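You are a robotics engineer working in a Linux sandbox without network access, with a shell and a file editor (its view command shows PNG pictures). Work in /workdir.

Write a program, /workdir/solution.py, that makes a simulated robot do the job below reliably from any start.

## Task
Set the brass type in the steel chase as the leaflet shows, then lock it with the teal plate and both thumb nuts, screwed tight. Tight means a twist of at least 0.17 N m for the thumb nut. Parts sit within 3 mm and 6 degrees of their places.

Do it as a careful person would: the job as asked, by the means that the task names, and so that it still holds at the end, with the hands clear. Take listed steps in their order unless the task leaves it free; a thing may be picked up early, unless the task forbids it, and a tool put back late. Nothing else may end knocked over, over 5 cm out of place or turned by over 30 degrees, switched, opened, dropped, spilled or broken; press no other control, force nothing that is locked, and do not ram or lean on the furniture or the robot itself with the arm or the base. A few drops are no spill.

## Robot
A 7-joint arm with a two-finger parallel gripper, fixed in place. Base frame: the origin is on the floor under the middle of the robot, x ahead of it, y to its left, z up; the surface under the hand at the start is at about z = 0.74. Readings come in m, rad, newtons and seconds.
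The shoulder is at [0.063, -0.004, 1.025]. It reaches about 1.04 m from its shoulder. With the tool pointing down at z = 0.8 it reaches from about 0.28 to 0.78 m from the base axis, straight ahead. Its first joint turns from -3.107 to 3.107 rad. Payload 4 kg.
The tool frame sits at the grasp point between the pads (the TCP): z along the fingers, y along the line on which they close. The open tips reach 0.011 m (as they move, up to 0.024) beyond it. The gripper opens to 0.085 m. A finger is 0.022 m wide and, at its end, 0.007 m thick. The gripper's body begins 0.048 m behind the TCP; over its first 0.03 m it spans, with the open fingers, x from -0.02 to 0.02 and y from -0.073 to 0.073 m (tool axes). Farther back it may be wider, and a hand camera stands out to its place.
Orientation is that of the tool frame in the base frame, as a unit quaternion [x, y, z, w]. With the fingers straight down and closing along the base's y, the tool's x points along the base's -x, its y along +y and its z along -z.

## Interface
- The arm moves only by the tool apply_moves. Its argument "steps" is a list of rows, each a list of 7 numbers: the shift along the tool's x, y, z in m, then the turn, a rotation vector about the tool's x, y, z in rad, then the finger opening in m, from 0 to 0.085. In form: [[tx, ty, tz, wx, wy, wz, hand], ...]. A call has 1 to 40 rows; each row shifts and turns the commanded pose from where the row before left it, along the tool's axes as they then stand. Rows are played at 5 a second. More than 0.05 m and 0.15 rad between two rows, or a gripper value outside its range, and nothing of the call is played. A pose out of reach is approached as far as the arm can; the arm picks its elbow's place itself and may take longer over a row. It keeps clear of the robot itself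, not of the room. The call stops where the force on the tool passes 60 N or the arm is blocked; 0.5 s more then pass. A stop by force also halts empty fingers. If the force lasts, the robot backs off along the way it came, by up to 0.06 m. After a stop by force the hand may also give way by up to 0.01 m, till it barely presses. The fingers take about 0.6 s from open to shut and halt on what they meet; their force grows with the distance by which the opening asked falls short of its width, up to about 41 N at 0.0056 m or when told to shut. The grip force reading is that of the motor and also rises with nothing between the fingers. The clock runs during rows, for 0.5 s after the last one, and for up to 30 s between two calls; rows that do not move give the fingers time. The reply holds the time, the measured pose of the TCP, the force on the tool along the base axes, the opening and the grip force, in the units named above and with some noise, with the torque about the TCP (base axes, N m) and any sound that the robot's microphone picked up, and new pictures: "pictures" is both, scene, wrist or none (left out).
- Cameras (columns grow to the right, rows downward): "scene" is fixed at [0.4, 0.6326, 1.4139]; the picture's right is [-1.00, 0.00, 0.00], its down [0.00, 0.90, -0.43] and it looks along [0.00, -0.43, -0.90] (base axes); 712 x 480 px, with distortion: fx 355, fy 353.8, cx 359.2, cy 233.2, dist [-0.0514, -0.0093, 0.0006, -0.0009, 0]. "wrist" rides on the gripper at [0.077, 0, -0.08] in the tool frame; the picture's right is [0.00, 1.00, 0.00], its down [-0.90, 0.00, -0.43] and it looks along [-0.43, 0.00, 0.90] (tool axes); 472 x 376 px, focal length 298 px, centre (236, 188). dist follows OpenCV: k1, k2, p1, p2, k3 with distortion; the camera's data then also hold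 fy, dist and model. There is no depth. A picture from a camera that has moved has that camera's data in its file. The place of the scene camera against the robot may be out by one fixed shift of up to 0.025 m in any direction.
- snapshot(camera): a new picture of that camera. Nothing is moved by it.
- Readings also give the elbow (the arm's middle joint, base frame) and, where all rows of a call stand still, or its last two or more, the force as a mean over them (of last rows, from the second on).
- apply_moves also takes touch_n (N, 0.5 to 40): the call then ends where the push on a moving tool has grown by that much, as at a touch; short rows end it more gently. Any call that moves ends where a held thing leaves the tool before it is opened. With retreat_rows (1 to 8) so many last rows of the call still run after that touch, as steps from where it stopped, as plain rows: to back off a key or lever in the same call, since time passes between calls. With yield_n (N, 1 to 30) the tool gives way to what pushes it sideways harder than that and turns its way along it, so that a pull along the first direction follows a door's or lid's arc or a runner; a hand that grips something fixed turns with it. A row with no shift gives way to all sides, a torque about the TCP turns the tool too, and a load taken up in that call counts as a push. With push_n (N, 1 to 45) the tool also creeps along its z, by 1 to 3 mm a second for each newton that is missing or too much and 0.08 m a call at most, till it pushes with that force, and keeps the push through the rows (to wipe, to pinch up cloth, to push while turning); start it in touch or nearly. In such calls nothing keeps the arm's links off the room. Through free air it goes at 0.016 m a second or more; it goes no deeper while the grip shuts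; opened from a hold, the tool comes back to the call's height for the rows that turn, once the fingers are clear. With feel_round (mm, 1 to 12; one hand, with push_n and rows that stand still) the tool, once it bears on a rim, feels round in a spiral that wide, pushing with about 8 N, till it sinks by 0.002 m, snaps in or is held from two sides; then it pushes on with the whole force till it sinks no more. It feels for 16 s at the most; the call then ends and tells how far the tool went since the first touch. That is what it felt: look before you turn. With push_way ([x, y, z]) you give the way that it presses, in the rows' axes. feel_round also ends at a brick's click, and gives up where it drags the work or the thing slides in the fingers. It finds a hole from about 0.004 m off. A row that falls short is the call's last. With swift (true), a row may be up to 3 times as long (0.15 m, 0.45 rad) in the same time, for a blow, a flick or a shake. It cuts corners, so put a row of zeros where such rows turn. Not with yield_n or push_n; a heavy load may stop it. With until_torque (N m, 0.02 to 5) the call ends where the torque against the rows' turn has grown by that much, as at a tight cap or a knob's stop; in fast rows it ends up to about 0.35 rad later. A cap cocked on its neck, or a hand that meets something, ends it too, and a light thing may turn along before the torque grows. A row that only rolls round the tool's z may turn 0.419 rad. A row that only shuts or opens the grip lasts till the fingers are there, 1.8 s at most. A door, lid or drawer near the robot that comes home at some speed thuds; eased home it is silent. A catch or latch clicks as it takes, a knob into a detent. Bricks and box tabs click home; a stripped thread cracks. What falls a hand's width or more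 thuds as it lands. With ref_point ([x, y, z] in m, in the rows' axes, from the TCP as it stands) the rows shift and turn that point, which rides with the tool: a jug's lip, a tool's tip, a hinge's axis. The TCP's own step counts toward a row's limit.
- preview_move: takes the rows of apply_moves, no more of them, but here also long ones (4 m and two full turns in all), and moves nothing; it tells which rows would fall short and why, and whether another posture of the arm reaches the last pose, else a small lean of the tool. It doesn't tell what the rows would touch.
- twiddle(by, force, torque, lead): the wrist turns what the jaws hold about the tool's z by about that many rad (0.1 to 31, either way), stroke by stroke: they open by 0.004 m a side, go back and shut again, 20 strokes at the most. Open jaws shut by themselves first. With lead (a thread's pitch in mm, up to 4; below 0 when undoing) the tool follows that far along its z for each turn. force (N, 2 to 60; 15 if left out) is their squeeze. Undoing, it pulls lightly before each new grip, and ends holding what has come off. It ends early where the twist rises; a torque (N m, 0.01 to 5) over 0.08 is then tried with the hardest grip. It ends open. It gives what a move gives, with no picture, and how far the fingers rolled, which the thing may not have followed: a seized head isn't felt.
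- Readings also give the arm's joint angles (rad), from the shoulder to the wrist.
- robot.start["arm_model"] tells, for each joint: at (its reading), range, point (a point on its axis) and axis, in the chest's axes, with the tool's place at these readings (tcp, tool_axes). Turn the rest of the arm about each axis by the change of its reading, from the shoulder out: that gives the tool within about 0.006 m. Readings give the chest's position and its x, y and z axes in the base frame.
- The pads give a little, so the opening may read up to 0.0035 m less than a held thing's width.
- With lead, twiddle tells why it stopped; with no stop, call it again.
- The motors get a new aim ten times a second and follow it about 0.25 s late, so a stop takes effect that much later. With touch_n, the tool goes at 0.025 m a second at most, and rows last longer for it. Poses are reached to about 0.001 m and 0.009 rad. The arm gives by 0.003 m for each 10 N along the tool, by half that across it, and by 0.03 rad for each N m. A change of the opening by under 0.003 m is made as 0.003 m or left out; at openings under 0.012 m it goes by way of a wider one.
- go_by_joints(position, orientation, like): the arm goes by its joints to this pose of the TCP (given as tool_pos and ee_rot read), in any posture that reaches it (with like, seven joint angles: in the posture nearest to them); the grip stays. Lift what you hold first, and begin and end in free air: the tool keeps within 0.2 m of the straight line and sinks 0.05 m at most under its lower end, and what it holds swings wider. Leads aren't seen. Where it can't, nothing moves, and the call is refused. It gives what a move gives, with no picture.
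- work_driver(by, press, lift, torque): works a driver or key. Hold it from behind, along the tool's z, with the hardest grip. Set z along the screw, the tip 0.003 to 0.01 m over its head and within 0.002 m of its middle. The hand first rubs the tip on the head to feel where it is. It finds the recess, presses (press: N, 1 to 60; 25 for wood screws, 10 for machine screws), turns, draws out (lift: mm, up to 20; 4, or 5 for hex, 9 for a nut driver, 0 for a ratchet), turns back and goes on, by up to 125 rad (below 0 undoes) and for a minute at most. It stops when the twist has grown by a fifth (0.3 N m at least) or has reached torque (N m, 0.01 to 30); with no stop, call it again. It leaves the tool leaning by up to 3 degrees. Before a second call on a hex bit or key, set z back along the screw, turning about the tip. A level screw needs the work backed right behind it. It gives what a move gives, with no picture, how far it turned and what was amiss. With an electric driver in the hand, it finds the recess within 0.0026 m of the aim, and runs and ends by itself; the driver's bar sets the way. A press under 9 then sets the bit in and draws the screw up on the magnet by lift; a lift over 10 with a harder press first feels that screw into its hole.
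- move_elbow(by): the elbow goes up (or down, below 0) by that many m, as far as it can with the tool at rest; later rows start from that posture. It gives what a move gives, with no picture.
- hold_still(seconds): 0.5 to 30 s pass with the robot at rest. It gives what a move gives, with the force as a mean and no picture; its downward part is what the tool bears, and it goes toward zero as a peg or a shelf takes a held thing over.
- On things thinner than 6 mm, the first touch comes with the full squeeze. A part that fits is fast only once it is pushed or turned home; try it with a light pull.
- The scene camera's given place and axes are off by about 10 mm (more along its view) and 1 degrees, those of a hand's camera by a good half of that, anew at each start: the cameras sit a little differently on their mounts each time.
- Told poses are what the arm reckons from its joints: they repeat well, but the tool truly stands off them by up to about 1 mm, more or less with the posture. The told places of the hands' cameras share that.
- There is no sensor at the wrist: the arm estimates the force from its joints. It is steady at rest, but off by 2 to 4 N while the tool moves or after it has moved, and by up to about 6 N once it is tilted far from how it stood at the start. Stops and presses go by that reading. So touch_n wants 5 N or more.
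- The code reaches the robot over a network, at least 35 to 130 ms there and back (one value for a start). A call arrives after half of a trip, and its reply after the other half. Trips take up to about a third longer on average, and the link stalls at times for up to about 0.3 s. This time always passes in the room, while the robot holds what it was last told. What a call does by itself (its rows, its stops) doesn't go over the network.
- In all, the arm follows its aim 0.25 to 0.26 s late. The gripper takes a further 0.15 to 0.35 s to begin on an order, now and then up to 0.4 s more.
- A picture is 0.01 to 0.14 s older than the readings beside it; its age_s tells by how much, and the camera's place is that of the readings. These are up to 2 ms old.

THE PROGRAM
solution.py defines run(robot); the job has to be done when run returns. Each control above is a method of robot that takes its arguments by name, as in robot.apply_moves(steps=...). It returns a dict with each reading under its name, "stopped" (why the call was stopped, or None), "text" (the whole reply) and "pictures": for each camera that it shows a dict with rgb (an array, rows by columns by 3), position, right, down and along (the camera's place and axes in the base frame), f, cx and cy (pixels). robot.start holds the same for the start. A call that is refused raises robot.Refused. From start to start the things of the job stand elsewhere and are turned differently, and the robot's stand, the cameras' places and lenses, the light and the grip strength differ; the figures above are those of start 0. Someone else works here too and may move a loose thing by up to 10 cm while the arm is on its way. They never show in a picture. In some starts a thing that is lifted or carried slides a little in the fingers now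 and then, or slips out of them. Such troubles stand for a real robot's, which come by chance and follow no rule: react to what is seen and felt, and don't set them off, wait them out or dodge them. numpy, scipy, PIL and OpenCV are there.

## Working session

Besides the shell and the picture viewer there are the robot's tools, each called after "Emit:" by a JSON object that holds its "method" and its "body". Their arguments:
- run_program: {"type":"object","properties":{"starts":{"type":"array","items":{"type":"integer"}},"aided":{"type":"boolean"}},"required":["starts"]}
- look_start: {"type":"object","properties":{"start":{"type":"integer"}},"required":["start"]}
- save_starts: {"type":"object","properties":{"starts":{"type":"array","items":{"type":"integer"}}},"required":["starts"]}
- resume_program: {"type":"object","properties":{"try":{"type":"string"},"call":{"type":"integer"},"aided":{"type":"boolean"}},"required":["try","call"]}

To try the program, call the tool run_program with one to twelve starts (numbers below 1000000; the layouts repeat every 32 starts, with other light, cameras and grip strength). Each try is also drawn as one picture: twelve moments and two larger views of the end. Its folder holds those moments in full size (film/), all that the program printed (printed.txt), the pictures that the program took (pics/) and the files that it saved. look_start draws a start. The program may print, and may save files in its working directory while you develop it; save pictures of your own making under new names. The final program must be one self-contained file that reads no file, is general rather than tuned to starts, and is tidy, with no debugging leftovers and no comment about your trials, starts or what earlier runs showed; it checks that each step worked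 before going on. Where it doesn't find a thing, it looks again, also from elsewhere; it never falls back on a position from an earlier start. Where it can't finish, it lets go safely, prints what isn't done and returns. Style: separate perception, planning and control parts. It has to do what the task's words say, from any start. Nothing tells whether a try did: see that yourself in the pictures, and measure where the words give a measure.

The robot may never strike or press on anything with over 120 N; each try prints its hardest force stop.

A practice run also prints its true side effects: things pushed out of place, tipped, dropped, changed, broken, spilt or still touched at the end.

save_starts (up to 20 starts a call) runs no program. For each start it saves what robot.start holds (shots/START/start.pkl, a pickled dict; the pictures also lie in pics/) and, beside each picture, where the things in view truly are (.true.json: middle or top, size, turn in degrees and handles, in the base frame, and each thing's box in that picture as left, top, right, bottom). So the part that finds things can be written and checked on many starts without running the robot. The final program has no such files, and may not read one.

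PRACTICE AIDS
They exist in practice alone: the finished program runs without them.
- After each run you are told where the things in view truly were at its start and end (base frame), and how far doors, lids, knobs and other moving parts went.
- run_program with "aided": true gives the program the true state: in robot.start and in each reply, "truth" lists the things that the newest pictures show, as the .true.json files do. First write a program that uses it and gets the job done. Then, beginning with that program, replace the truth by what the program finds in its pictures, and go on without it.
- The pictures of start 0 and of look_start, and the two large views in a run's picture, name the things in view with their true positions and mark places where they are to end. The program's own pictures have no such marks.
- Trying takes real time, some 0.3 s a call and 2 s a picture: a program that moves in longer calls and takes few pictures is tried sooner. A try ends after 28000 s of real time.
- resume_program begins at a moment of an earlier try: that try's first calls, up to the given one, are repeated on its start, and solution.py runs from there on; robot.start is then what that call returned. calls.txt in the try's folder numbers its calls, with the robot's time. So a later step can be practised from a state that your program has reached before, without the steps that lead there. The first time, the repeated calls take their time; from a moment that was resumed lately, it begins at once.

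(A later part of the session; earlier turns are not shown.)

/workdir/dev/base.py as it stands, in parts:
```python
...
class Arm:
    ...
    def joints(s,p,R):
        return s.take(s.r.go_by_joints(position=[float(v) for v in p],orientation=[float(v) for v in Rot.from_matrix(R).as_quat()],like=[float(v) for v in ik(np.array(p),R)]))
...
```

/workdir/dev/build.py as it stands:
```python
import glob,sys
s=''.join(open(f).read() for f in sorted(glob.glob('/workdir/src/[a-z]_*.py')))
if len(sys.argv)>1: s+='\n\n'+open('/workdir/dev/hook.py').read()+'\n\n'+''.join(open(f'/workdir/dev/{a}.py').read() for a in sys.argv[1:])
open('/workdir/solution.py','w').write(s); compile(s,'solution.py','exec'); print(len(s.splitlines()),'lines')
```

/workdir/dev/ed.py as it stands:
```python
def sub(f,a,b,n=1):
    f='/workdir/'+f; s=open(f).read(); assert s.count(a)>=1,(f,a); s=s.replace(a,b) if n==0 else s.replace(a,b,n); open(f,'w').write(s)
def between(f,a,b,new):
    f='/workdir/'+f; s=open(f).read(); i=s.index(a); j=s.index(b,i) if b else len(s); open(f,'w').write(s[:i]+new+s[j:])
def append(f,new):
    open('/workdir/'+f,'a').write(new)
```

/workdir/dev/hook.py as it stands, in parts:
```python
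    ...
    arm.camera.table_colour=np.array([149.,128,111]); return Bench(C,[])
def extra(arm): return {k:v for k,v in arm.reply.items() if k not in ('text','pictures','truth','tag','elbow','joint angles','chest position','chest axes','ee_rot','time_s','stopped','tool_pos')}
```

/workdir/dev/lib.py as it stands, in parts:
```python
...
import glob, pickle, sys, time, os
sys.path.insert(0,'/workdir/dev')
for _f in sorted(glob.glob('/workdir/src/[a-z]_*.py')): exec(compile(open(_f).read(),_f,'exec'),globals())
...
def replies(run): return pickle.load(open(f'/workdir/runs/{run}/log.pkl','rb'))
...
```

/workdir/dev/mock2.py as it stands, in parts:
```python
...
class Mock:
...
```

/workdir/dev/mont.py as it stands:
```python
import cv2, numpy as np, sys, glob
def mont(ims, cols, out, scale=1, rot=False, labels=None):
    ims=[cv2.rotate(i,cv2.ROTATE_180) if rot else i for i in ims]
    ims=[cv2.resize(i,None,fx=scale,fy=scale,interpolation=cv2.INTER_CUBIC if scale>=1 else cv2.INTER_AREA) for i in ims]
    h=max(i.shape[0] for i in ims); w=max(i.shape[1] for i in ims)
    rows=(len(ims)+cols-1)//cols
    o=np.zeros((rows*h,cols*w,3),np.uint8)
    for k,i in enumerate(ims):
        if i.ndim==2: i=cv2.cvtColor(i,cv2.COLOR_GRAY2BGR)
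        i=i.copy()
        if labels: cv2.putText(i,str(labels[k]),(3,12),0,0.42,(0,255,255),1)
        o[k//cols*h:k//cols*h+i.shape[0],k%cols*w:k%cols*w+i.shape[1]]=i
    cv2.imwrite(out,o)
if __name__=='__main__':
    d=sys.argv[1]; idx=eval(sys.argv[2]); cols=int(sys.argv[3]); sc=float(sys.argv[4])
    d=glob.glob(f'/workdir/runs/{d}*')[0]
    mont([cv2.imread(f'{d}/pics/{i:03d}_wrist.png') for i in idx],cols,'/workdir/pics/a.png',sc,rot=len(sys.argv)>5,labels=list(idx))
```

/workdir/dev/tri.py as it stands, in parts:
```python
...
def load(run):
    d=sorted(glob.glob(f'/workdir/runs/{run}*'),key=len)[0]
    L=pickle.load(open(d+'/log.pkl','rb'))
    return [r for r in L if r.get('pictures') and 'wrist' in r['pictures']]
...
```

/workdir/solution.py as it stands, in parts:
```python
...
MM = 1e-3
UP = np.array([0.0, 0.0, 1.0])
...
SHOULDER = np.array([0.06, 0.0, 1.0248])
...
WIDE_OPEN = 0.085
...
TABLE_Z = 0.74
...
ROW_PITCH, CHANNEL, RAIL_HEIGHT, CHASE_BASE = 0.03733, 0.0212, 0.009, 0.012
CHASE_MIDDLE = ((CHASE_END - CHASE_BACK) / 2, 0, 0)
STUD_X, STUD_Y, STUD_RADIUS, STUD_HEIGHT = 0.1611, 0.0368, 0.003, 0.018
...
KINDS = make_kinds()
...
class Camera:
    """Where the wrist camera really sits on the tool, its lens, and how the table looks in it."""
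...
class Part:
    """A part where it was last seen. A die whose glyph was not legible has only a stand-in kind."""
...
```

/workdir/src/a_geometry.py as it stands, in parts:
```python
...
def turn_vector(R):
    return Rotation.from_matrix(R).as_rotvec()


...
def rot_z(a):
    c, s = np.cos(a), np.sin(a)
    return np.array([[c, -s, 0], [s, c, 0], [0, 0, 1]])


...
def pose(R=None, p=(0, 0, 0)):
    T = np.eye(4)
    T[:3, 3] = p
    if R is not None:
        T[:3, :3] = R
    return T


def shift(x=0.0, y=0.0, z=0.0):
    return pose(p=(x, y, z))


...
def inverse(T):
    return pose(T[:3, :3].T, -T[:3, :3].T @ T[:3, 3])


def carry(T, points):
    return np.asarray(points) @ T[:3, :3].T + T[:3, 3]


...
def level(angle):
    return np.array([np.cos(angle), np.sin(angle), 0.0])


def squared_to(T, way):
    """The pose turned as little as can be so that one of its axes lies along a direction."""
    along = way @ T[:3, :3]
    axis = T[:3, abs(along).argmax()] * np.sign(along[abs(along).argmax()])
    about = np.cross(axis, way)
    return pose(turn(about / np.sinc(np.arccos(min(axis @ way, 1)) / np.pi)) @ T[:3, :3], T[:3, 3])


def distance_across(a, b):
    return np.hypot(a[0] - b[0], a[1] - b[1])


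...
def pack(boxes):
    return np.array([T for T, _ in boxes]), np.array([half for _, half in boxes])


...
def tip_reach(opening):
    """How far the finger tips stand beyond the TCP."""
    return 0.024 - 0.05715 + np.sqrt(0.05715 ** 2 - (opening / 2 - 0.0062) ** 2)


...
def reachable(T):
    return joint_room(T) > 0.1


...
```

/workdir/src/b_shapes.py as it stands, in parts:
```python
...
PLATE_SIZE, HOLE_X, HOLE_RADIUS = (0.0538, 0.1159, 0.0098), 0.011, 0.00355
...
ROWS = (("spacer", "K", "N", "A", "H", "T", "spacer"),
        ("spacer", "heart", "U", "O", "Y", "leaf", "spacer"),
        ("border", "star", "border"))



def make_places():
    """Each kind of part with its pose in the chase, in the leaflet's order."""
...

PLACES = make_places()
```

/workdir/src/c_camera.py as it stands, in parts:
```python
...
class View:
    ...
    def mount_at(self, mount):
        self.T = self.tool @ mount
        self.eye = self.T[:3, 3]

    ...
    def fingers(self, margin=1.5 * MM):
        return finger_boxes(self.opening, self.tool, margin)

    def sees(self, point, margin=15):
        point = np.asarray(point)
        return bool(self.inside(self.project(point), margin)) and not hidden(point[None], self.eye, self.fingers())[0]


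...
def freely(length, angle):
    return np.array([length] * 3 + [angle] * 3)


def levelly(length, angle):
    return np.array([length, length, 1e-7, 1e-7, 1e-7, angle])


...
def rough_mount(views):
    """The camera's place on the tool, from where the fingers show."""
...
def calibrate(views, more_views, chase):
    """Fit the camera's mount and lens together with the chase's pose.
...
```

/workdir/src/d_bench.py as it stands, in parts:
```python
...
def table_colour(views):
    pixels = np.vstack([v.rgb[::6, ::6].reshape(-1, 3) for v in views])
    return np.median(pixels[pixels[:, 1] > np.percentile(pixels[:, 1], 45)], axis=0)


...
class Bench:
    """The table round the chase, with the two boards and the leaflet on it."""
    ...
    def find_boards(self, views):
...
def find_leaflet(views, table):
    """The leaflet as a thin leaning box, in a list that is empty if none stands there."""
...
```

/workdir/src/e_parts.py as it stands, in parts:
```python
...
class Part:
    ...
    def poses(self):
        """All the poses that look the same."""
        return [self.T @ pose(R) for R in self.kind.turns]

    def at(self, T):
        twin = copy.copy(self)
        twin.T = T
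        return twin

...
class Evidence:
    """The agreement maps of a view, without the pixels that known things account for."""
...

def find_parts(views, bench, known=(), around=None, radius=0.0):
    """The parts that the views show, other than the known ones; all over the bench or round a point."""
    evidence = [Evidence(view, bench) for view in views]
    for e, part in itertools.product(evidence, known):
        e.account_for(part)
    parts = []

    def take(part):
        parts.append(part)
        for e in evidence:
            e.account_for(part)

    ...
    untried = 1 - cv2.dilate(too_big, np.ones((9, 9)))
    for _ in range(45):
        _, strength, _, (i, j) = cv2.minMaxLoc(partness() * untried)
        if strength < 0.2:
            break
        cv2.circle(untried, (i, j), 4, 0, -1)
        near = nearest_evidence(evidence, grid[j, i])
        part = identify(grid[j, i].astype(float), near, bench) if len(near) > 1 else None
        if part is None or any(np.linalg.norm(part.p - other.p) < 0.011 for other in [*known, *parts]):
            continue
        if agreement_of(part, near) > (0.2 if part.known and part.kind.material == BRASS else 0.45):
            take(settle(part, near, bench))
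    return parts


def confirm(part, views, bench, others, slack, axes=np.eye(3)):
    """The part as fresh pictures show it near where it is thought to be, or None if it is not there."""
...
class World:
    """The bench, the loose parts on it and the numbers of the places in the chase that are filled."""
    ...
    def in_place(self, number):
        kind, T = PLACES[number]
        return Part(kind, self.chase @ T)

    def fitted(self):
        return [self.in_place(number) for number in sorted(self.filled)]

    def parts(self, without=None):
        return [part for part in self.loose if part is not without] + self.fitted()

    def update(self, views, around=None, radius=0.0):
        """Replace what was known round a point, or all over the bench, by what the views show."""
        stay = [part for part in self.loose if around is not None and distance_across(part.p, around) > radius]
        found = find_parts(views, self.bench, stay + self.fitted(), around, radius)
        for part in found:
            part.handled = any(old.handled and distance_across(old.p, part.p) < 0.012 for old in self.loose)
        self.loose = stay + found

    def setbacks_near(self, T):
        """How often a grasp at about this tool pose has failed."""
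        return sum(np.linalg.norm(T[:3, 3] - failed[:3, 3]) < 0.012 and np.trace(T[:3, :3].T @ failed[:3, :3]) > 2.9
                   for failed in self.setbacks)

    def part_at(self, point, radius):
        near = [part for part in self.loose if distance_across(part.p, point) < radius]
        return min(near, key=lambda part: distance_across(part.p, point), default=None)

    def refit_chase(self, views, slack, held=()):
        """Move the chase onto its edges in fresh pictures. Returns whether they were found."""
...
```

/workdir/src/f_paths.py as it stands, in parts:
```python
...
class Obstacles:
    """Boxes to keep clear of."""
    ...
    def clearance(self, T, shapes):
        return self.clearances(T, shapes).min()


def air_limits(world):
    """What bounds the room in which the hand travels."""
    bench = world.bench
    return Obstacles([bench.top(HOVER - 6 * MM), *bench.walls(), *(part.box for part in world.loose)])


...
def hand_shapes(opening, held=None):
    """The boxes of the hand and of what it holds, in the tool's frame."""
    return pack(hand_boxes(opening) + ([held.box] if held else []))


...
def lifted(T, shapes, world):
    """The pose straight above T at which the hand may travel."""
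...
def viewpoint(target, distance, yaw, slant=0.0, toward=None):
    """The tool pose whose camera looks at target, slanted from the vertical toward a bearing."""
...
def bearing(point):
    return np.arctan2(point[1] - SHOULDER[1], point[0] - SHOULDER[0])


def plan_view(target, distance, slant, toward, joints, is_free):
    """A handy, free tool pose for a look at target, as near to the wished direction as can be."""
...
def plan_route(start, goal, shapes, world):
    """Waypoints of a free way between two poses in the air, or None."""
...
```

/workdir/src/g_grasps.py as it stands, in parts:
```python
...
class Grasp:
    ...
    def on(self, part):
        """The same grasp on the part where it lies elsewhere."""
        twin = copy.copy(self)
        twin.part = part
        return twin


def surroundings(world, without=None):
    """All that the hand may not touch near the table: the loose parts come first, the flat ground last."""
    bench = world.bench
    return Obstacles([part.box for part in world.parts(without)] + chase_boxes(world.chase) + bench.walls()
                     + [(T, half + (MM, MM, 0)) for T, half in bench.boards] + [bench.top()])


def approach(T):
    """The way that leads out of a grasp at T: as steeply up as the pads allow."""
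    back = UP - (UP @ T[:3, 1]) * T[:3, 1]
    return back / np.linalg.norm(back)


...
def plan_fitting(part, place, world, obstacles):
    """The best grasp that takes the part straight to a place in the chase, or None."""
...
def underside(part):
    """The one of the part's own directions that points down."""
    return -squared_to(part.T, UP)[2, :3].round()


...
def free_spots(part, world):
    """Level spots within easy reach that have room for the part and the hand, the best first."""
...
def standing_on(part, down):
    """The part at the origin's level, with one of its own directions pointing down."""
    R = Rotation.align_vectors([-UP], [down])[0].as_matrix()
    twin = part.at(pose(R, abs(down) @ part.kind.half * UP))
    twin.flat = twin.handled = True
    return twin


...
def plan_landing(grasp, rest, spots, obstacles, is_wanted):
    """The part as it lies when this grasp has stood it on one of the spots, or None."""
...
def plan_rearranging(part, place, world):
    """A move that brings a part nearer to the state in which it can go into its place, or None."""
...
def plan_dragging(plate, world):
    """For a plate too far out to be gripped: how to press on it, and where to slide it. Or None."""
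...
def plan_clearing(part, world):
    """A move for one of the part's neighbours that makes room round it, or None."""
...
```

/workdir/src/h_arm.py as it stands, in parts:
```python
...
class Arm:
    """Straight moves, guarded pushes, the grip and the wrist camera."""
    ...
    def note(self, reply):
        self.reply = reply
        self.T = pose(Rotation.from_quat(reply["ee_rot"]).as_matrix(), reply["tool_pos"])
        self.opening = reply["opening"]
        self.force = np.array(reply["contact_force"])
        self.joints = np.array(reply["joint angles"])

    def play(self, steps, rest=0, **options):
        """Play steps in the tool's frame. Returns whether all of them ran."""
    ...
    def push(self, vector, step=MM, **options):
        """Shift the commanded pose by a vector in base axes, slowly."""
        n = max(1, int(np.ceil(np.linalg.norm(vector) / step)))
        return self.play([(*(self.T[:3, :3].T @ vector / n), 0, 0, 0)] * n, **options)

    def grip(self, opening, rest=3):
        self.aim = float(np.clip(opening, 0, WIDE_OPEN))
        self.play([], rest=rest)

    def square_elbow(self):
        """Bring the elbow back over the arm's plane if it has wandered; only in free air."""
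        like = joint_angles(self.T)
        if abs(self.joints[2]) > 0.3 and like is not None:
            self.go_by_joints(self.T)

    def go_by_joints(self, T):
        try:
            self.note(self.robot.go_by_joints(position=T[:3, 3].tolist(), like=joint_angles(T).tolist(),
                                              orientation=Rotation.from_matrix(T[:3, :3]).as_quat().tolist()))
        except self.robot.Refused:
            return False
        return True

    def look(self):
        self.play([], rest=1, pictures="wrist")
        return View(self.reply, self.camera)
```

View /workdir/pics/a.png

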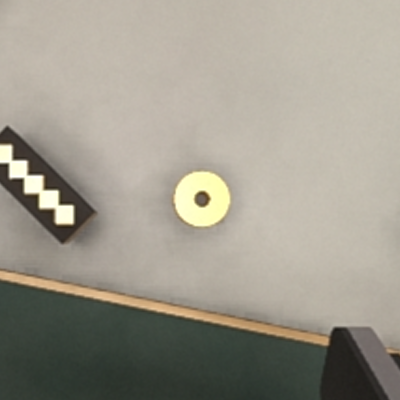

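```bash
cd /workdir/dev; python3 - <<'E'
from ed import *
sub('src/e_parts.py',"np.linalg.norm(part.p - other.p) < 0.011 for other in [*known, *parts]):","distance_across(part.p, other.p) < 0.011 for other in [*loose, *parts]):")
sub('src/e_parts.py','''def find_parts(views, bench, known=(), around=None, radius=0.0):
    """The parts that the views show, other than the known ones; all over the bench or round a point."""
    evidence = [Evidence(view, bench) for view in views]
    for e, part in itertools.product(evidence, known):''','''def find_parts(views, bench, loose, fitted, around=None, radius=0.0):
    """The parts that the views show besides the known loose and fitted ones, all over the bench or round a point."""
    evidence = [Evidence(view, bench) for view in views]
    for e, part in itertools.product(evidence, loose + fitted):''')
sub('src/e_parts.py',"find_parts(views, self.bench, stay + self.fitted(), around, radius)","find_parts(views, self.bench, stay, self.fitted(), around, radius)")
sub('src/e_parts.py','''    def parts(self, without=None):''','''    def sits_in(self, part, number):
        """Whether a part is the one that belongs in a place, and stands there."""
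        home = self.in_place(number)
        return part.known and part.kind is home.kind and any(
            np.all(abs(error[:3, 3]) < PLACE_SLACK) and np.linalg.norm(turn_vector(error[:3, :3])) < PLACE_TURN
            for error in inverse(home.T) @ np.array(part.poses()))

    def parts(self, without=None):''')
sub('src/b_shapes.py','''PLACES = make_places()
''','''PLACES = make_places()
TYPE_COUNT = sum(map(len, ROWS))
PLACE_SLACK, PLACE_TURN = 2 * MM, np.radians(5)
''')
sub('src/b_shapes.py','"border"))\n\n\n\n','"border"))\n\n\n')
between('src/h_arm.py','    def square_elbow(self):','    def go_by_joints',r'''    def square_elbow(self):
        """Bring the elbow back over the arm's plane if it has wandered; only in free air."""
        if abs(self.joints[2]) > 0.25:
            self.note(self.robot.move_elbow(by=0.1))

''')
E
cat > /workdir/src/i_hand.py <<'E'


# =============================================================================
# Control: handling parts
# =============================================================================

ENTRY_GAP = 2.5 * MM
TIGHT_TORQUE, THREAD_PITCH = 0.25, 1.0


class Mishap(Exception):
    """A step did not work. Round point, if one is given, things may no longer lie as they were seen."""

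    def __init__(self, what, point=None):
        super().__init__(what)
        self.point = point


class Hand:
    """The arm at work on the bench. held is the part between the fingers, in the tool's frame."""

    def __init__(self, arm, world):
        self.arm, self.world = arm, world
        self.held, self.grasp, self.width = None, None, 0.0

    @property
    def shapes(self):
        return hand_shapes(round(max(self.arm.aim, self.arm.opening), 3), self.held)

    def above(self, T):
        return lifted(T, self.shapes, self.world)

    def is_free(self, T):
        return air_limits(self.world).clearance(T, self.shapes) > 3 * MM

    def check(self, went_well, doing):
        """Raise a Mishap if the held part has left the fingers or the arm was stopped."""
        arm = self.arm
        if self.held and not went_well:
            arm.play([], rest=2)
        if self.held and arm.opening < self.width - 4 * MM:
            name, self.held = self.held.kind.name, None
            raise Mishap(f"the {name} slipped out of the fingers", arm.T[:3, 3])
        if not went_well:
            raise Mishap(f"the arm was stopped while {doing}")

    def rise(self):
        top = self.above(self.arm.T)
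        if top[2, 3] > self.arm.T[2, 3] + 2 * MM:
            self.check(self.arm.move(top, step=0.015), "rising")

    def travel(self, goal, opening=None):
        """Go through the air to a pose, and open or shut empty jaws on the way."""
        self.rise()
        self.arm.square_elbow()
        if opening is not None:
            self.arm.aim = opening
        route = plan_route(self.arm.T, goal, self.shapes, self.world)
        if route is None:
            raise Mishap("there is no free way")
        self.check(self.arm.move(*route, step=0.03 if self.held else 0.045), "travelling")

    def lower(self, goal, touch=12.0):
        """Go straight to a pose near things. Returns whether nothing was in the way."""
        went_well = self.arm.move(goal, step=0.005, touch_n=touch)
        self.check(True, "lowering")
        return went_well

    def steady(self, goal, slack=0.3 * MM):
        """Take out what the last move left of its error."""
        for _ in range(2):
            if distance_across(self.arm.T[:3, 3], goal[:3, 3]) > slack:
                self.check(self.arm.move(goal, rest=1), "lining up")

    def let_go(self, spare):
        self.held = None
        self.arm.grip(self.width + spare)

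    def hover_over(self, part, grasp):
        """Stand over a grasp and check in a picture that the part is there. Returns the grasp on it as seen."""
        world = self.world
        start = pose(p=0.02 * approach(grasp.goal)) @ grasp.goal
        self.travel(lifted(start, hand_shapes(grasp.opening), world), grasp.opening)
        slack = levelly(2 * MM, 0.1) if part.flat else freely(MM, 0.03)
        seen = confirm(grasp.part, [self.arm.look()], world.bench, world.parts(part), slack)
        if seen is None:
            raise Mishap(f"the {part.kind.name} is not where it was seen", part.p)
        return grasp.on(seen)

    def take(self, part, grasp):
        arm, name = self.arm, part.kind.name
        grasp = self.hover_over(part, grasp)
        self.world.setbacks.append(grasp.goal)
        if not self.lower(grasp.goal):
            raise Mishap(f"the fingers met something on their way to the {name}", part.p)
        arm.grip(grasp.width - 8 * MM)
        if abs(arm.opening - grasp.width) > (2.5 if part.known else 5) * MM:
            arm.grip(grasp.opening)
            raise Mishap(f"the fingers did not shut on the {name}", part.p)
        T = squared_to(inverse(arm.T) @ grasp.part.T, np.array([0.0, 1.0, 0.0]))
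        T[1, 3] = 0.0
        self.held, self.grasp, self.width = grasp.part.at(T), grasp, arm.opening
        self.world.loose.remove(part)
        self.check(arm.move(pose(p=0.015 * approach(arm.T)) @ arm.T, step=0.005), "lifting")
        self.rise()
        self.world.setbacks.pop()

    def put_down(self, end):
        """Stand the held part where end lies."""
        goal = end.T @ inverse(self.held.T)
        self.travel(self.above(goal))
        if not self.lower(shift(z=-2 * MM) @ goal) and self.arm.T[2, 3] > goal[2, 3] + 0.012:
            raise Mishap(f"the spot for the {end.kind.name} is not free", end.p)
        self.let_go(self.grasp.spare)
        self.world.loose.append(end)
        self.rise()

    def drag(self, plate, press, end):
        """Press the finger tips on the plate and slide it."""
        arm = self.arm
        press = self.hover_over(plate, press)
        self.lower(shift(z=2 * MM) @ press.goal)
        arm.play([], rest=5, push_n=10, push_way=(arm.T[:3, :3].T @ -UP).tolist())
        slide = end.T @ inverse(plate.T) @ arm.T
        arm.move(slide, step=0.006, push_n=10, push_way=(arm.T[:3, :3].T @ -UP).tolist())
        plate.T = end.T
        self.rise()

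    def bring(self, place):
        """Hold the part over its place, and see how it sits in the fingers and where the chase stands."""
        world = self.world
        self.travel(self.above(shift(z=0.012) @ world.chase @ place @ inverse(self.held.T)))
        view = self.arm.look()
        self.check(True, "looking")
        expected = self.held.at(view.tool @ self.held.T)
        slack = np.array([2 * MM, 0.2 * MM, 1.5 * MM, 0.005, 0.06, 0.005])
        seen = confirm(expected, [view], world.bench, [], slack, view.tool[:3, :3])
        if seen is not None:
            self.held = seen.at(inverse(view.tool) @ seen.T)
        if seen is None or not holds_well(self.held, self.grasp):
            raise Mishap(f"the {expected.kind.name} has slid in the fingers")
        if not world.refit_chase([view], levelly(1.5 * MM, 0.02), [seen]):
            raise Mishap("the chase is not where it was seen")

    def over_place(self, place, height, gap=0.0):
        """The tool pose that holds the part at a height over its place and a gap short of it."""
        return self.world.chase @ shift(gap, 0, height) @ place @ inverse(self.held.T)

    def height_over(self, place):
        return self.arm.T[2, 3] - self.over_place(place, 0.0)[2, 3]

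    def set_type(self, place):
        """Lower a die or spacer into its channel and push it home."""
        arm, chase = self.arm, self.world.chase
        self.bring(shift(x=ENTRY_GAP) @ place)
        mouth = self.over_place(place, RAIL_HEIGHT + 2.5 * MM, ENTRY_GAP)
        if not self.lower(mouth):
            raise Mishap("something is in the way in the chase", carry(self.world.chase, place[:3, 3]))
        self.steady(mouth, 0.4 * MM)
        arm.push(-5.5 * MM * UP, step=2 * MM, rest=1)
        for aside in (1, -2, 3, -4):
            if self.height_over(place) > RAIL_HEIGHT - 1.2 * MM:
                arm.push(aside * MM * self.world.chase[:3, 1], rest=1)
        self.check(True, "entering")
        if self.height_over(place) > RAIL_HEIGHT - 1.2 * MM:
            raise Mishap("the part does not enter its channel", carry(self.world.chase, place[:3, 3]))
        self.lower(self.over_place(place, -MM, ENTRY_GAP), touch=15)
        self.check(arm.push(-(ENTRY_GAP + 1.5 * MM) * chase[:3, 0], rest=1), "pushing home")
        self.let_go(5.5 * MM)
        self.rise()

    def find_studs(self, place, rim):
        """Lower the held plate or nut onto the studs, whose tops it meets at a height over its place."""
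        self.bring(place)
        goal = self.over_place(place, rim + 1.5 * MM)
        if not self.lower(goal):
            raise Mishap("something lies on the studs", goal[:3, 3])
        self.steady(goal)
        self.arm.play([], rest=10, push_n=6, feel_round=2.5)
        self.check(True, "feeling for the studs")
        if self.height_over(place) > rim - 1.2 * MM:
            raise Mishap(f"the {self.held.kind.name} did not go onto the thread")

    def lay_plate(self, place):
        """Start the plate on the studs, let it slide down and press it onto the chase's floor."""
        arm, world = self.arm, self.world
        self.find_studs(place, STUD_HEIGHT)
        self.let_go(8 * MM)
        self.rise()
        opening = 0.045
        R = arm.T[:3, :3] @ rot_z(np.pi / 2)
        top = carry(world.chase, (STUD_X, 0, PLATE_SIZE[2] + tip_reach(opening)))
        press = max((pose(R, top), pose(R @ rot_z(np.pi), top)), key=joint_room)
        self.travel(self.above(shift(z=0.02) @ press), opening)
        self.lower(shift(z=-2 * MM) @ press)
        seated = arm.T[2, 3] < press[2, 3] + 1.5 * MM
        self.rise()
        if not seated:
            raise Mishap("the plate does not go down", top)

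    def screw_on(self, place):
        """Start a nut on its stud and turn it until it bears on the plate with the tightening torque."""
        arm = self.arm
        self.find_studs(place, STUD_HEIGHT - PLATE_SIZE[2])
        seat = self.over_place(place, 0.0)[2, 3]
        self.held = None
        tight = False
        for _ in range(6):
            tight = arm.twiddle(4 * np.pi, THREAD_PITCH, TIGHT_TORQUE)
            if tight or arm.T[2, 3] < seat - 3 * MM:
                break
        self.rise()
        return tight
E
cat > /workdir/src/j_job.py <<'E'


# =============================================================================
# The job
# =============================================================================

class GiveUp(Exception):
    """The job cannot be finished."""


def find_chase(arm):
    """Look over the table from high up. Returns the pictures and the chase's rough pose."""
    views = []
    for reach, bearings in ((0.55, (0.5, 0.15, -0.2)), (0.45, (-0.35, 0.0, 0.35)), (0.62, (0.35, 0.0, -0.25))):
        for way in bearings:
            T = viewpoint(SHOULDER * (1, 1, 0) + reach * level(way) + TABLE_Z * UP, 0.39, way + np.pi)
            if arm.move(T) if views else arm.go_by_joints(T):
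                views.append(arm.look())
        if not views:
            continue
        arm.camera.mount = rough_mount(views)
        for view in views:
            view.mount_at(arm.camera.mount)
        score, chase = max(map(rough_chase, views), key=lambda match: match[0])
        if score > 0.16:
            return views, chase
    raise GiveUp("the chase was not found")


def get_bearings(arm):
    """Find the chase and the leaflet, and calibrate the camera. Returns the world and the chase's pictures."""
    high_views, chase = find_chase(arm)
    middle = carry(chase, CHASE_MIDDLE)
    for aside in (-0.25, -0.08, 0.08, 0.25):
        T = plan_view(middle + (0.22, aside, 0.07), 0.36, 0.45, 0.0, arm.joints, lambda T: T[2, 3] > TABLE_Z + 0.27)
        if T is not None and arm.move(T):
            high_views.append(arm.look())
    world = World(Bench(chase, find_leaflet(high_views, TABLE_Z)))
    hand, views = Hand(arm, world), []
    for yaw, slant, distance in ((90, 0.44, 0.17), (90, 0.1, 0.24), (132, 0.35, 0.22), (180, 0.44, 0.22),
                                 (222, 0.44, 0.22), (270, 0.1, 0.22), (270, 0.44, 0.17), (320, 0.44, 0.22)):
        T = viewpoint(middle, distance, np.radians(yaw), slant)
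        if reachable(T) and hand.is_free(T):
            hand.travel(T)
            views.append(arm.look())
    for _, chase in sorted(map(rough_chase, views[1::2]), key=lambda match: -match[0]):
        mount, focal = arm.camera.mount, arm.camera.focal
        chase, share = calibrate(views, high_views, chase)
        if share > 0.7:
            world.bench = Bench(chase, find_leaflet(high_views, chase[2, 3] - CHASE_BASE))
            return world, views
        arm.camera.mount, arm.camera.focal = mount, focal
    raise GiveUp("the chase could not be measured")


class Job:
    """Fills the places one after another: look, plan, act, check."""

    ATTEMPTS = 30

    def __init__(self, arm, world):
        self.arm, self.world = arm, world
        self.hand = Hand(arm, world)
        self.surveys = 0

    def look_at(self, point, distance, slant=0.0, directions=(0.0,)):
        """Pictures of a point from those of the directions that the hand can get to."""
        views = []
        for toward in directions:
            T = plan_view(point, distance, slant, toward, self.arm.joints, self.is_free_for_view)
            if T is not None:
                try:
                    self.hand.travel(T, WIDE_OPEN)
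                except Mishap:
                    continue
                views.append(self.arm.look())
        return views

    def is_free_for_view(self, T):
        return air_limits(self.world).clearance(T, hand_shapes(WIDE_OPEN)) > 3 * MM

    def sweep(self):
        """Pictures of the whole bench; each further sweep looks from another side."""
        bench, views = self.world.bench, []
        slant, toward = 0.4 * (self.surveys > 0), 2.1 * self.surveys
        self.surveys += 1
        for ahead, asides in ((0.125, np.linspace(0.36, -0.38, 6)), (0.0, np.linspace(-0.42, 0.42, 7)),
                              (-0.125, np.linspace(0.36, -0.38, 6))):
            for aside in asides:
                views += self.look_at(bench.middle + (ahead, aside, -CHASE_BASE), 0.25, slant, [toward])
        return views

    def first_survey(self, chase_views):
        world, views = self.world, self.sweep()
        seeing = [view for view in views if view.sees(world.bench.middle)]
        chase, _ = calibrate(chase_views + seeing, [view for view in views if view not in seeing], world.chase)
        world.bench = Bench(chase, world.bench.leaflet)
        self.arm.camera.table_colour = table_colour(views)
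        world.bench.find_boards(views)
        world.update(views)

    def search(self, point):
        """Look anew at all that lies within a hand's breadth of a point."""
        spot = np.array([*point[:2], self.world.bench.table])
        views = self.look_at(spot, 0.27, 0.4, bearing(spot) + np.radians((0, 90, 180, 270)))
        if len(views) > 1:
            self.world.update(views, spot, 0.13)

    def examine(self, part):
        """Look closely at a part from several sides. Returns it as it lies now."""
        if part.known:
            slant, directions = 0.6, bearing(part.p) + np.radians((0, 120, 240))
        else:
            flat = squared_to(part.T, UP)
            side = flat[:3, abs(flat[2, :3]).argmin()]
            slant, directions = 0.85, np.arctan2(side[1], side[0]) + np.radians((0, 90, 180, 270))
        views = self.look_at(part.p, 0.14 + 0.7 * max(part.kind.size), slant, directions)
        self.world.update(views, part.p, 0.03)
        seen = self.world.part_at(part.p, 0.02)
        if seen is None:
            raise Mishap(f"the {part.kind.name} is not where it was seen", part.p)
        return seen

    def rearrange(self, part, place):
        """Turn or shift a part, or else one of its neighbours."""
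        hand, world = self.hand, self.world
        move = plan_rearranging(part, place, world)
        if move is None and part.kind.name == "plate":
            slide = plan_dragging(part, world)
            if slide is not None:
                return hand.drag(part, *slide)
        if move is None:
            part, move = plan_clearing(part, world) or (part, None)
        if move is None:
            world.setbacks.append(part.T)
            raise Mishap(f"there is no way to take the {part.kind.name}")
        hand.take(part, move[0])
        hand.put_down(move[1])

    def fit(self, part, grasp, number):
        hand, world = self.hand, self.world
        kind, place = PLACES[number]
        hand.take(part, grasp)
        if kind.name == "nut":
            if not hand.screw_on(place):
                raise Mishap("the nut did not get tight", world.in_place(number).p)
        elif kind.name == "plate":
            hand.lay_plate(place)
        else:
            hand.set_type(place)
        home = world.in_place(number)
        seen = confirm(home, [self.arm.look()], world.bench, world.parts(), levelly(2 * MM, 0.05))
        if seen is not None and world.sits_in(seen, number):
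            world.filled.add(number)
        else:
            world.loose.append(home)

    def advance(self, number):
        """Do one thing toward filling a place."""
        hand, world = self.hand, self.world
        kind, place = PLACES[number]
        part = in_the_way(number, world) or choose_part(kind, world)
        if part is None:
            if self.surveys > 4:
                raise GiveUp(f"no {kind.name} was found")
            return world.update(self.sweep())
        part = self.examine(part)
        if world.sits_in(part, number):
            world.loose.remove(part)
            return world.filled.add(number)
        if part.known and part.kind is not kind:
            if part is in_the_way(number, world):
                self.rearrange(part, next(T for other, T in PLACES if other is part.kind))
            return
        grasp = plan_fitting(part, place, world, surroundings(world, part))
        if grasp is not None and world.setbacks_near(grasp.goal) < 2:
            self.fit(part, grasp, number)
        else:
            self.rearrange(part, place)

    def empty_hand(self):
        """Stand down whatever the hand still holds."""
        hand, world = self.hand, self.world
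        for _ in range(3):
            if hand.held is None:
                return
            end = plan_standing_down(hand.held, hand.grasp, self.arm.T, world)
            try:
                hand.put_down(end)
            except Mishap as mishap:
                print("Trouble:", mishap)
                world.setbacks.append(end.T)
        if hand.held is not None:
            raise GiveUp("a part could not be put down")

    def recover(self, mishap):
        self.empty_hand()
        if mishap.point is not None:
            self.search(mishap.point)

    def fill(self, number):
        for _ in range(self.ATTEMPTS):
            try:
                self.advance(number)
            except Mishap as mishap:
                print("Trouble:", mishap)
                self.recover(mishap)
            if number in self.world.filled:
                return
        raise GiveUp(f"the {PLACES[number][0].name} would not go into its place")

    def work(self):
        while len(self.world.filled) < len(PLACES):
            self.fill(min(set(range(len(PLACES))) - self.world.filled))


def run(robot):
    arm = Arm(robot)
    world, chase_views = get_bearings(arm)
    job = Job(arm, world)
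    job.first_survey(chase_views)
    job.work()
E
python3 - <<'E'
import sys; sys.path.insert(0,'/workdir/dev')
from ed import *
append('src/g_grasps.py',r'''

def plan_standing_down(held, grasp, tool, world):
    """Where to put a part that is in the hand but cannot go on: on a free spot, or else where it was."""
    rest = standing_on(held, underside(held.at(tool @ held.T)))
    spots = [spot for spot in free_spots(held.at(tool @ held.T), world)
             if all(distance_across(spot, failed[:3, 3]) > 0.03 for failed in world.setbacks)]
    return plan_landing(grasp, rest, spots, surroundings(world), lambda _: True) or grasp.part


def holds_well(held, grasp):
    """Whether a part sits in the fingers nearly enough as it was meant to."""
    meant = inverse(grasp.tool)
    along, _, down = held.p - meant[:3, 3]
    tilt = np.arccos(min(held.T[:3, 2] @ meant[:3, 2], 1))
    return abs(along) < 3 * MM and -2 * MM < down < 2.5 * MM and tilt < np.radians(5)


def in_the_way(number, world):
    """The loose part that lies in or near a place, or None."""
    home = world.in_place(number)
    room = Obstacles([(home.T @ shift(x=0.006), home.kind.half + (0.005, 0.007, 0.03))])
    return next((part for part in world.loose if room.clearance(np.eye(4), pack([part.box])) < 0), None)


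def choose_part(kind, world):
    """The loose part that is, or is likeliest to be, of a kind; None if there is none."""
    wanted = [PLACES[number][0] for number in range(len(PLACES)) if number not in world.filled]
    seen = [part.kind for part in world.loose if part.known]

    def cost(part):
        if part.known and part.kind is kind:
            doubt = 0.0
        elif not part.known and kind.glyph:
            doubt = 2.0 + 2.0 * ((part.kind.name == "border") != (kind.name == "border"))
        elif seen.count(part.kind) > wanted.count(part.kind) or not part.known:
            doubt = 4.0
        else:
            return np.inf
        failures = sum(distance_across(part.p, failed[:3, 3]) < 0.03 for failed in world.setbacks)
        return doubt + failures + 0.5 * (part.uprightness < 1) + 0.3 * (not part.flat) + distance_across(part.p, world.bench.middle)

    part = min(world.loose, key=cost, default=None)
    return part if part is not None and cost(part) < 7 else None
''')
sub('src/h_arm.py','''    def square_elbow(self):''','''    def twiddle(self, angle, pitch, torque):
        """Screw on what is between the fingers. Returns whether the torque was reached."""
        self.note(self.robot.twiddle(by=angle, lead=pitch, torque=torque))
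        self.aim = self.opening
        return bool(self.reply["stopped"])

    def square_elbow(self):''')
E
grep -o "twiddle[^\n]*" -m3 /workdir/runs/014*/calls.txt | head; cat /workdir/runs/014*/printed.txt | head -30; cat x_tw.py
```

```text
twiddle
twiddle
twiddle
[ 0.63828618 -0.04265443  0.83698264] [-0.35857183  0.86771017  0.          1.37987392 -0.65784782  1.03797047
 -1.12786494] [ 0.60658602 -0.14513244  0.86394962] [ 0.15590538  0.50399972 -0.84951621]
 #4 p [638.2 -42.9 837.7] F [0.1, 1.2, 2.8] o 85.1 g 0.0 
[ 0.62880642 -0.07329993  0.8344834 ] [-0.50697907  0.95882127  0.          1.34789508 -0.83077616  1.18902518
 -0.89733642] [ 0.59613118 -0.17893011  0.83739113] [ 0.20693404  0.66896149 -0.71391094]
 #6 p [629.1 -73.2 834. ] F [1.0, -2.7, 1.3] o 85.1 g 0.1 
def run(robot):
    arm,C,parts=dev_setup(robot,0); C=pose(rot_z(heading(C)),C[:3,3]); arm.aim=.036
    S=carry(C,[STUD_X,STUD_Y,.02])
    arm.push(UP*.1,.02); arm.aim=.085; arm.go_by_joints(at([.55,-.1,.9],np.pi/2))
    for sl,d in ((1.0,.17),(1.22,.19)):
        T=viewpoint(S,d,np.pi/2-.3,sl); print(T[:3,3],joint_angles(T),(T@CAMERA_MOUNT)[:3,3],T[:3,2])
        arm.move(shift(z=.05)@T,T); arm.look(); say(arm)
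    save_log()
```

```bash
cd /workdir/dev; df -h /workdir | tail -1; du -sh ../runs; ls ../runs/013_start0 ../runs/013_start0/pics | head -30; tail -5 ../runs/013_start0/calls.txt; python3 - <<'E'
from lib import *
for r in replies('013_start0'):
    if 'strokes' in r or any('first touch' in k for k in r): print({k:v for k,v in r.items() if k not in('pictures','truth','chest axes','chest position','elbow')}); 
E
```

```text
/dev/vda        252G  2.3G   79G   3% /
740M	../runs
../runs/013_start0:
calls.txt
film
film.png
log.pkl
pics
printed.txt
solution.py

../runs/013_start0/pics:
202_wrist.json
202_wrist.png
208_wrist.json
208_wrist.png
211_wrist.json
211_wrist.png
214_wrist.json
214_wrist.png
170 294.6 s apply_moves
171 327.0 s twiddle
172 327.8 s apply_moves
173 359.9 s twiddle
174 360.7 s apply_moves
{'stopped': None, 'text': "time_s: 270.9\ntool_pos: [0.6492, -0.0099, 0.794]\nee_rot: [1.0, -0.003, 0.007, -0.004]\ncontact_force: [0.0, 2.4, 6.1]\nmean force: [-2.13, -0.88, 6.72]\nwrist_torque: [-0.42, -0.13, -0.02]\nopening: 0.0245\nfinger_force: 38.5\njoint angles: [-0.017, 0.901, 0.012, 1.292, -0.023, 0.935, 0.033]\nelbow: [0.39, -0.0111, 1.2861]\njoints allow a turn about the tool's z of: [3.665, -3.665]\nthe tool went since the first touch: [-0.0002, -0.0013, -0.0024]\nchest position: [-0.0001, -0.0001, 1.0248]\nchest axes: [[1.0, 0.0, 0.0001], [0.0, 1.0, 0.0], [-0.0001, 0.0, 1.0]]", 'time_s': 270.9, 'tool_pos': [0.6492, -0.0099, 0.794], 'ee_rot': [1.0, -0.003, 0.007, -0.004], 'contact_force': [0.0, 2.4, 6.1], 'mean force': [-2.13, -0.88, 6.72], 'wrist_torque': [-0.42, -0.13, -0.02], 'opening': 0.0245, 'finger_force': 38.5, 'joint angles': [-0.017, 0.901, 0.012, 1.292, -0.023, 0.935, 0.033], "joints allow a turn about the tool's z of": [3.665, -3.665], 'the tool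 went since the first touch': [-0.0002, -0.0013, -0.0024], 'tag': None}
{'stopped': None, 'text': 'time_s: 293.8\ntool_pos: [0.6494, -0.0099, 0.7926]\nee_rot: [-0.004, 1.0, 0.001, 0.005]\ncontact_force: [-4.1, 0.2, 1.6]\nmean force: [-4.1, 0.21, 1.64]\nwrist_torque: [-0.14, -0.59, -0.02]\nopening: 0.0371\nfinger_force: 0.1\njoint angles: [0.337, 0.993, 0.726, 1.309, -0.686, 1.08, -2.656]\nelbow: [0.397, 0.1111, 1.2509]\nchest position: [0.0, -0.0001, 1.0248]\nchest axes: [[1.0, 0.0, 0.0], [0.0, 1.0, 0.0], [0.0, 0.0, 1.0]]\nfingers rolled: 6.283\nstrokes: 3', 'time_s': 293.8, 'tool_pos': [0.6494, -0.0099, 0.7926], 'ee_rot': [-0.004, 1.0, 0.001, 0.005], 'contact_force': [-4.1, 0.2, 1.6], 'mean force': [-4.1, 0.21, 1.64], 'wrist_torque': [-0.14, -0.59, -0.02], 'opening': 0.0371, 'finger_force': 0.1, 'joint angles': [0.337, 0.993, 0.726, 1.309, -0.686, 1.08, -2.656], 'fingers rolled': 6.283, 'strokes': 3, 'tag': None}
{'stopped': None, 'text': 'time_s: 327.0\ntool_pos: [0.6491, -0.0097, 0.7916]\nee_rot: [-0.006, 1.0, -0.003, 0.009]\ncontact_force: [-1.7, -0.4, 1.2]\nmean force: [-1.76, -0.8, 1.25]\nwrist_torque: [0.04, -0.17, 0.08]\nopening: 0.0371\nfinger_force: 0.0\njoint angles: [0.346, 0.991, 0.731, 1.319, -0.686, 1.065, -2.653]\nelbow: [0.396, 0.114, 1.2518]\nchest position: [0.0, -0.0001, 1.0248]\nchest axes: [[1.0, 0.0, 0.0], [0.0, 1.0, 0.0], [0.0, 0.0, 1.0]]\nfingers rolled: 6.283\nstrokes: 3', 'time_s': 327.0, 'tool_pos': [0.6491, -0.0097, 0.7916], 'ee_rot': [-0.006, 1.0, -0.003, 0.009], 'contact_force': [-1.7, -0.4, 1.2], 'mean force': [-1.76, -0.8, 1.25], 'wrist_torque': [0.04, -0.17, 0.08], 'opening': 0.0371, 'finger_force': 0.0, 'joint angles': [0.346, 0.991, 0.731, 1.319, -0.686, 1.065, -2.653], 'fingers rolled': 6.283, 'strokes': 3, 'tag': None}
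{'stopped': None, 'text': 'time_s: 359.9\ntool_pos: [0.6487, -0.0095, 0.7912]\nee_rot: [-0.007, 1.0, -0.007, 0.005]\ncontact_force: [-0.6, -0.6, 0.2]\nmean force: [-0.6, -0.72, 0.19]\nwrist_torque: [0.06, -0.21, -0.07]\nopening: 0.0364\nfinger_force: 0.1\njoint angles: [0.351, 0.997, 0.737, 1.314, -0.682, 1.073, -2.66]\nelbow: [0.3959, 0.116, 1.25]\nchest position: [0.0, -0.0001, 1.0248]\nchest axes: [[1.0, 0.0, 0.0], [0.0, 1.0, 0.0], [0.0, 0.0, 1.0]]\nfingers rolled: 6.283\nstrokes: 3', 'time_s': 359.9, 'tool_pos': [0.6487, -0.0095, 0.7912], 'ee_rot': [-0.007, 1.0, -0.007, 0.005], 'contact_force': [-0.6, -0.6, 0.2], 'mean force': [-0.6, -0.72, 0.19], 'wrist_torque': [0.06, -0.21, -0.07], 'opening': 0.0364, 'finger_force': 0.1, 'joint angles': [0.351, 0.997, 0.737, 1.314, -0.682, 1.073, -2.66], 'fingers rolled': 6.283, 'strokes': 3, 'tag': None}
```

```bash
cd /workdir/dev; head -2 ../runs/013_start0/calls.txt; python3 -c "
from lib import *
print(len(replies('013_start0')))"; cp hook.py hook_old.py
cat > hook.py <<'E'
import pickle, time, traceback, sys, os
np.set_printoptions(precision=1,suppress=True,linewidth=200)
LOG=[]; TAG=[None]; DEV=open('dev.txt','w',buffering=1); T0=time.process_time(); BASE=[0]; STATES={}
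def dv(*a): print('#%d'%(len(LOG)-1+BASE[0]),*a,file=DEV)
_note=Arm.note
def _n(self,reply):
    reply['tag']=TAG[0]; LOG.append(reply); _note(self,reply)
    if reply.get('stopped'): dv('   STOP',TAG[0],reply['stopped'][:150],'F',reply['contact_force'],'p',self.T[:3,3]*1000)
    for k in reply:
        if 'out of reach' in k or 'short' in k: dv('   SHORT',k,reply[k])
Arm.note=_n
def save_log(): pickle.dump(LOG,open('log.pkl','wb')); pickle.dump(STATES,open('states.pkl','wb'))
def pd(p):
    if p is None: return 'None'
    t=np.degrees(min(np.arccos(np.clip(T[2,2],-1,1)) for T in p.poses()))
    return '%s%s@%s t%.0f%s'%(p.kind.name,'' if p.known else '?',(p.p*1000).round().astype(int),t,'f' if p.flat else '')
def err(A,B): E=inverse(A)@B; return '%s %s'%(E[:3,3]*1000,np.degrees(turn_vector(E[:3,:3])))
def lean(T): return int(np.degrees(np.arccos(min(1,-T[2,2]))))
def spy(cls,name,before=None,after=None):
    f=getattr(cls,name)
    def g(self,*a,**k):
        old=TAG[0]; TAG[0]=name; m=before(self,*a) if before else None
        try: r=f(self,*a,**k)
        finally: TAG[0]=old
        if after: after(self,r,m,*a)
        return r
    setattr(cls,name,g)
def _st(job,n):
    STATES[len(LOG)-1+BASE[0]]=pickle.dumps(dict(bench=job.world.bench.__dict__,cam=job.arm.camera.__dict__,filled=job.world.filled,setbacks=job.world.setbacks,
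        loose=[(p.kind.name,p.T,p.known,p.flat,p.handled) for p in job.world.loose],aim=job.arm.aim))
    dv('== place',n,PLACES[n][0].name,'cpu %.0f'%(time.process_time()-T0))
def restore(robot,path,call):
    s=pickle.loads(pickle.load(open(path+'/states.pkl','rb'))[call]); BASE[0]=call
    cam=Camera.__new__(Camera); cam.__dict__.update(s['cam']); arm=Arm.__new__(Arm); arm.robot,arm.camera,arm.aim=robot,cam,s['aim']; arm.note(robot.start)
    b=Bench.__new__(Bench); b.__dict__.update(s['bench']); w=World(b); w.filled=s['filled']; w.setbacks=s['setbacks']
    for n,T,k,f,h in s['loose']: p=Part(KINDS[n],T,0,k); p.flat,p.handled=f,h; w.loose.append(p)
    return Job(arm,w)
spy(Job,'advance',_st)
spy(Job,'examine',None,lambda s,r,m,p:dv(' examine',pd(p),'->',pd(r),'d',(r.p-p.p)*1000))
spy(Job,'search',lambda s,p:dv(' search',p*1000),lambda s,r,m,p:dv('  found',[pd(q) for q in s.world.loose if distance_across(q.p,p)<.14]))
spy(Job,'first_survey',None,lambda s,r,m,v:dv('survey',len(s.world.loose),[pd(q) for q in s.world.loose]))
spy(Job,'sweep',lambda s:dv('sweep'))
spy(Job,'recover',lambda s,m:dv(' MISHAP',m))
spy(Hand,'hover_over',None,lambda s,r,m,p,g:dv(' hover',err(g.part.T,r.part.T),'lean',lean(g.goal),'spare',round(g.spare*1000)))
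spy(Hand,'take',None,lambda s,r,m,p,g:dv(' took w%.1f'%(s.width*1000),err(inverse(g.tool),s.held.T),'F',s.arm.force))
spy(Hand,'put_down',None,lambda s,r,m,e:dv(' put',pd(e),'lean',lean(s.arm.T)))
spy(Hand,'bring',lambda s,p:(s.held.T,s.world.chase),lambda s,r,m,p:dv(' bring hold',err(pose(p=m[0][:3,3]),pose(s.held.T[:3,:3]@m[0][:3,:3].T,s.held.p)),'chase',err(m[1]@p,s.world.chase@p)))
for n in('set_type','lay_plate','screw_on','drag'): spy(Hand,n)
spy(Hand,'find_studs',None,lambda s,r,m,p,rim:dv(' studs h %.1f'%(1000*(s.height_over(p)-rim)),s.arm.reply.get('the tool went since the first touch'),s.arm.force))
spy(Hand,'let_go',lambda s,x:dv(' let go F',s.arm.force,'p',s.arm.T[:3,3]*1000))
spy(Arm,'twiddle',None,lambda s,r,m,*a:dv(' twiddle',r,s.T[:3,3]*1000,{k:v for k,v in s.reply.items() if k not in ('text','pictures','truth','tag','elbow','joint angles','chest position','chest axes','ee_rot','time_s','tool_pos','contact_force')}))
_sits=World.sits_in
def _s(w,p,n):
    r=_sits(w,p,n)
    if distance_across(p.p,w.in_place(n).p)<.02: dv(' check',n,r,err(w.in_place(n).T,max(p.poses(),key=lambda T:np.trace(T[:3,:3].T@w.in_place(n).T[:3,:3]))))
    return r
World.sits_in=_s
_run=run
def guarded(f):
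    def g(robot):
        try: f(robot)
        except Exception: traceback.print_exc(file=sys.stdout)
        save_log(); print('calls',len(LOG),'cpu %.0f'%(time.process_time()-T0))
    return g
E
cat > x_job.py <<'E'
run=guarded(_run)
E
python3 build.py x_job; cat > mock3.py <<'E'
"""Dry run: real survey pictures, then stubs for what cannot be mocked."""
from mock2 import *
os.chdir('/tmp'); G=runpy.run_path('/workdir/solution.py'); g=G['run'].__globals__
m=Mock(sys.argv[1]); arm=g['Arm'](m); W,V=g['get_bearings'](arm); J=g['Job'](arm,W); J.first_survey(V)
print(len(W.loose),len(g['LOG']))
held=[None]
def rep(pic=False,_r=m.rep):
    d=_r(pic); d['opening']=max(arm.aim,J.hand.grasp.width if J.hand.held else 0) if not held[0] else held[0]; return d
m.rep=rep
_g=g['Arm'].grip
def grip(s,o,rest=3):
    held[0]=o+.008 if o<s.aim else None; _g(s,o,rest)
g['Arm'].grip=grip
g['Arm'].twiddle=lambda s,*a:(held.__setitem__(0,None),True)[1]
g['confirm']=lambda p,*a:p; g['World'].update=lambda *a:None; g['World'].refit_chase=lambda *a:True
def fs(s,place,rim): s.bring(place); s.lower(s.over_place(place,rim-.003))
g['Hand'].find_studs=fs
names=[k.name for k,_ in PLACES]
for p in W.loose:
    if p.known: names.remove(p.kind.name)
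for p in W.loose:
    if not p.known and names: p.kind=g['KINDS'][names.pop()]; p.known=True
J.work(); print('done',len(g['LOG']))
E
timeout 300 python3 mock3.py 009_start0 2>&1 | tail -20; head -30 /tmp/dev.txt | cut -c1-220
```

```text
1 4.1 s go_by_joints
2 5.6 s apply_moves
9
2342 lines
20 69
done 665
#30 sweep
#68 survey 20 ['plate@[ 757 -203  748] t3', 'spacer@[566 -64 750] t0f', 'K?@[564 187 751] t180f', 'spacer@[526 -37 750] t0f', 'spacer@[ 610 -138  756] t0f', 'A@[544 407 757] t0f', 'H@[566 257 757] t0f', 'border@[ 535 -16
#68 == place 0 spacer cpu 22
#74  examine spacer@[526 -37 750] t0f -> spacer@[526 -37 750] t0f d [0. 0. 0.]
#76  hover [0. 0. 0.] [0. 0. 0.] lean 0 spare 12
#80  took w20.0 [ 0.  0. -0.] [ 0. -0.  0.] F [0. 0. 0.]
#82  bring hold [-0. -0. -0.] [0. 0. 0.] chase [0. 0. 0.] [0. 0. 0.]
#86  let go F [0. 0. 0.] p [649.7 142.8 785.6]
#89  check 0 True [0. 0. 0.] [0. 0. 0.]
#89 == place 1 K cpu 22
#96  examine K@[731 323 751] t0f -> K@[731 323 751] t0f d [0. 0. 0.]
#99  hover [0. 0. 0.] [0. 0. 0.] lean 11 spare 12
#103  took w20.0 [-0.  0.  0.] [-0.  0.  0.] F [0. 0. 0.]
#105  let go F [0. 0. 0.] p [471.1 285.3 766.7]
#107  put K@[474 283 751] t0f lean 11
#107 == place 1 K cpu 23
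#113  examine K@[474 283 751] t0f -> K@[474 283 751] t0f d [0. 0. 0.]
#116  hover [0. 0. 0.] [0. 0. 0.] lean 0 spare 12
#120  took w20.0 [-0.  0. -0.] [0. 0. 0.] F [0. 0. 0.]
#122  bring hold [-0.  0. -0.] [-0.  0.  0.] chase [0. 0. 0.] [0. 0. 0.]
#126  let go F [0. 0. 0.] p [649.7 128.8 785.6]
#129  check 1 True [0. 0. 0.] [0. 0. 0.]
#129 == place 2 N cpu 23
#135  examine N@[676 302 757] t0f -> N@[676 302 757] t0f d [0. 0. 0.]
#137  hover [0. 0. 0.] [0. 0. 0.] lean 0 spare 12
#141  took w20.0 [-0.  0.  0.] [0. 0. 0.] F [0. 0. 0.]
#143  bring hold [-0. -0. -0.] [0. 0. 0.] chase [0. 0. 0.] [0. 0. 0.]
#147  let go F [0. 0. 0.] p [649.7 110.4 785.6]
#150  check 2 True [0. 0. 0.] [0. 0. 0.]
#150 == place 3 A cpu 23
```

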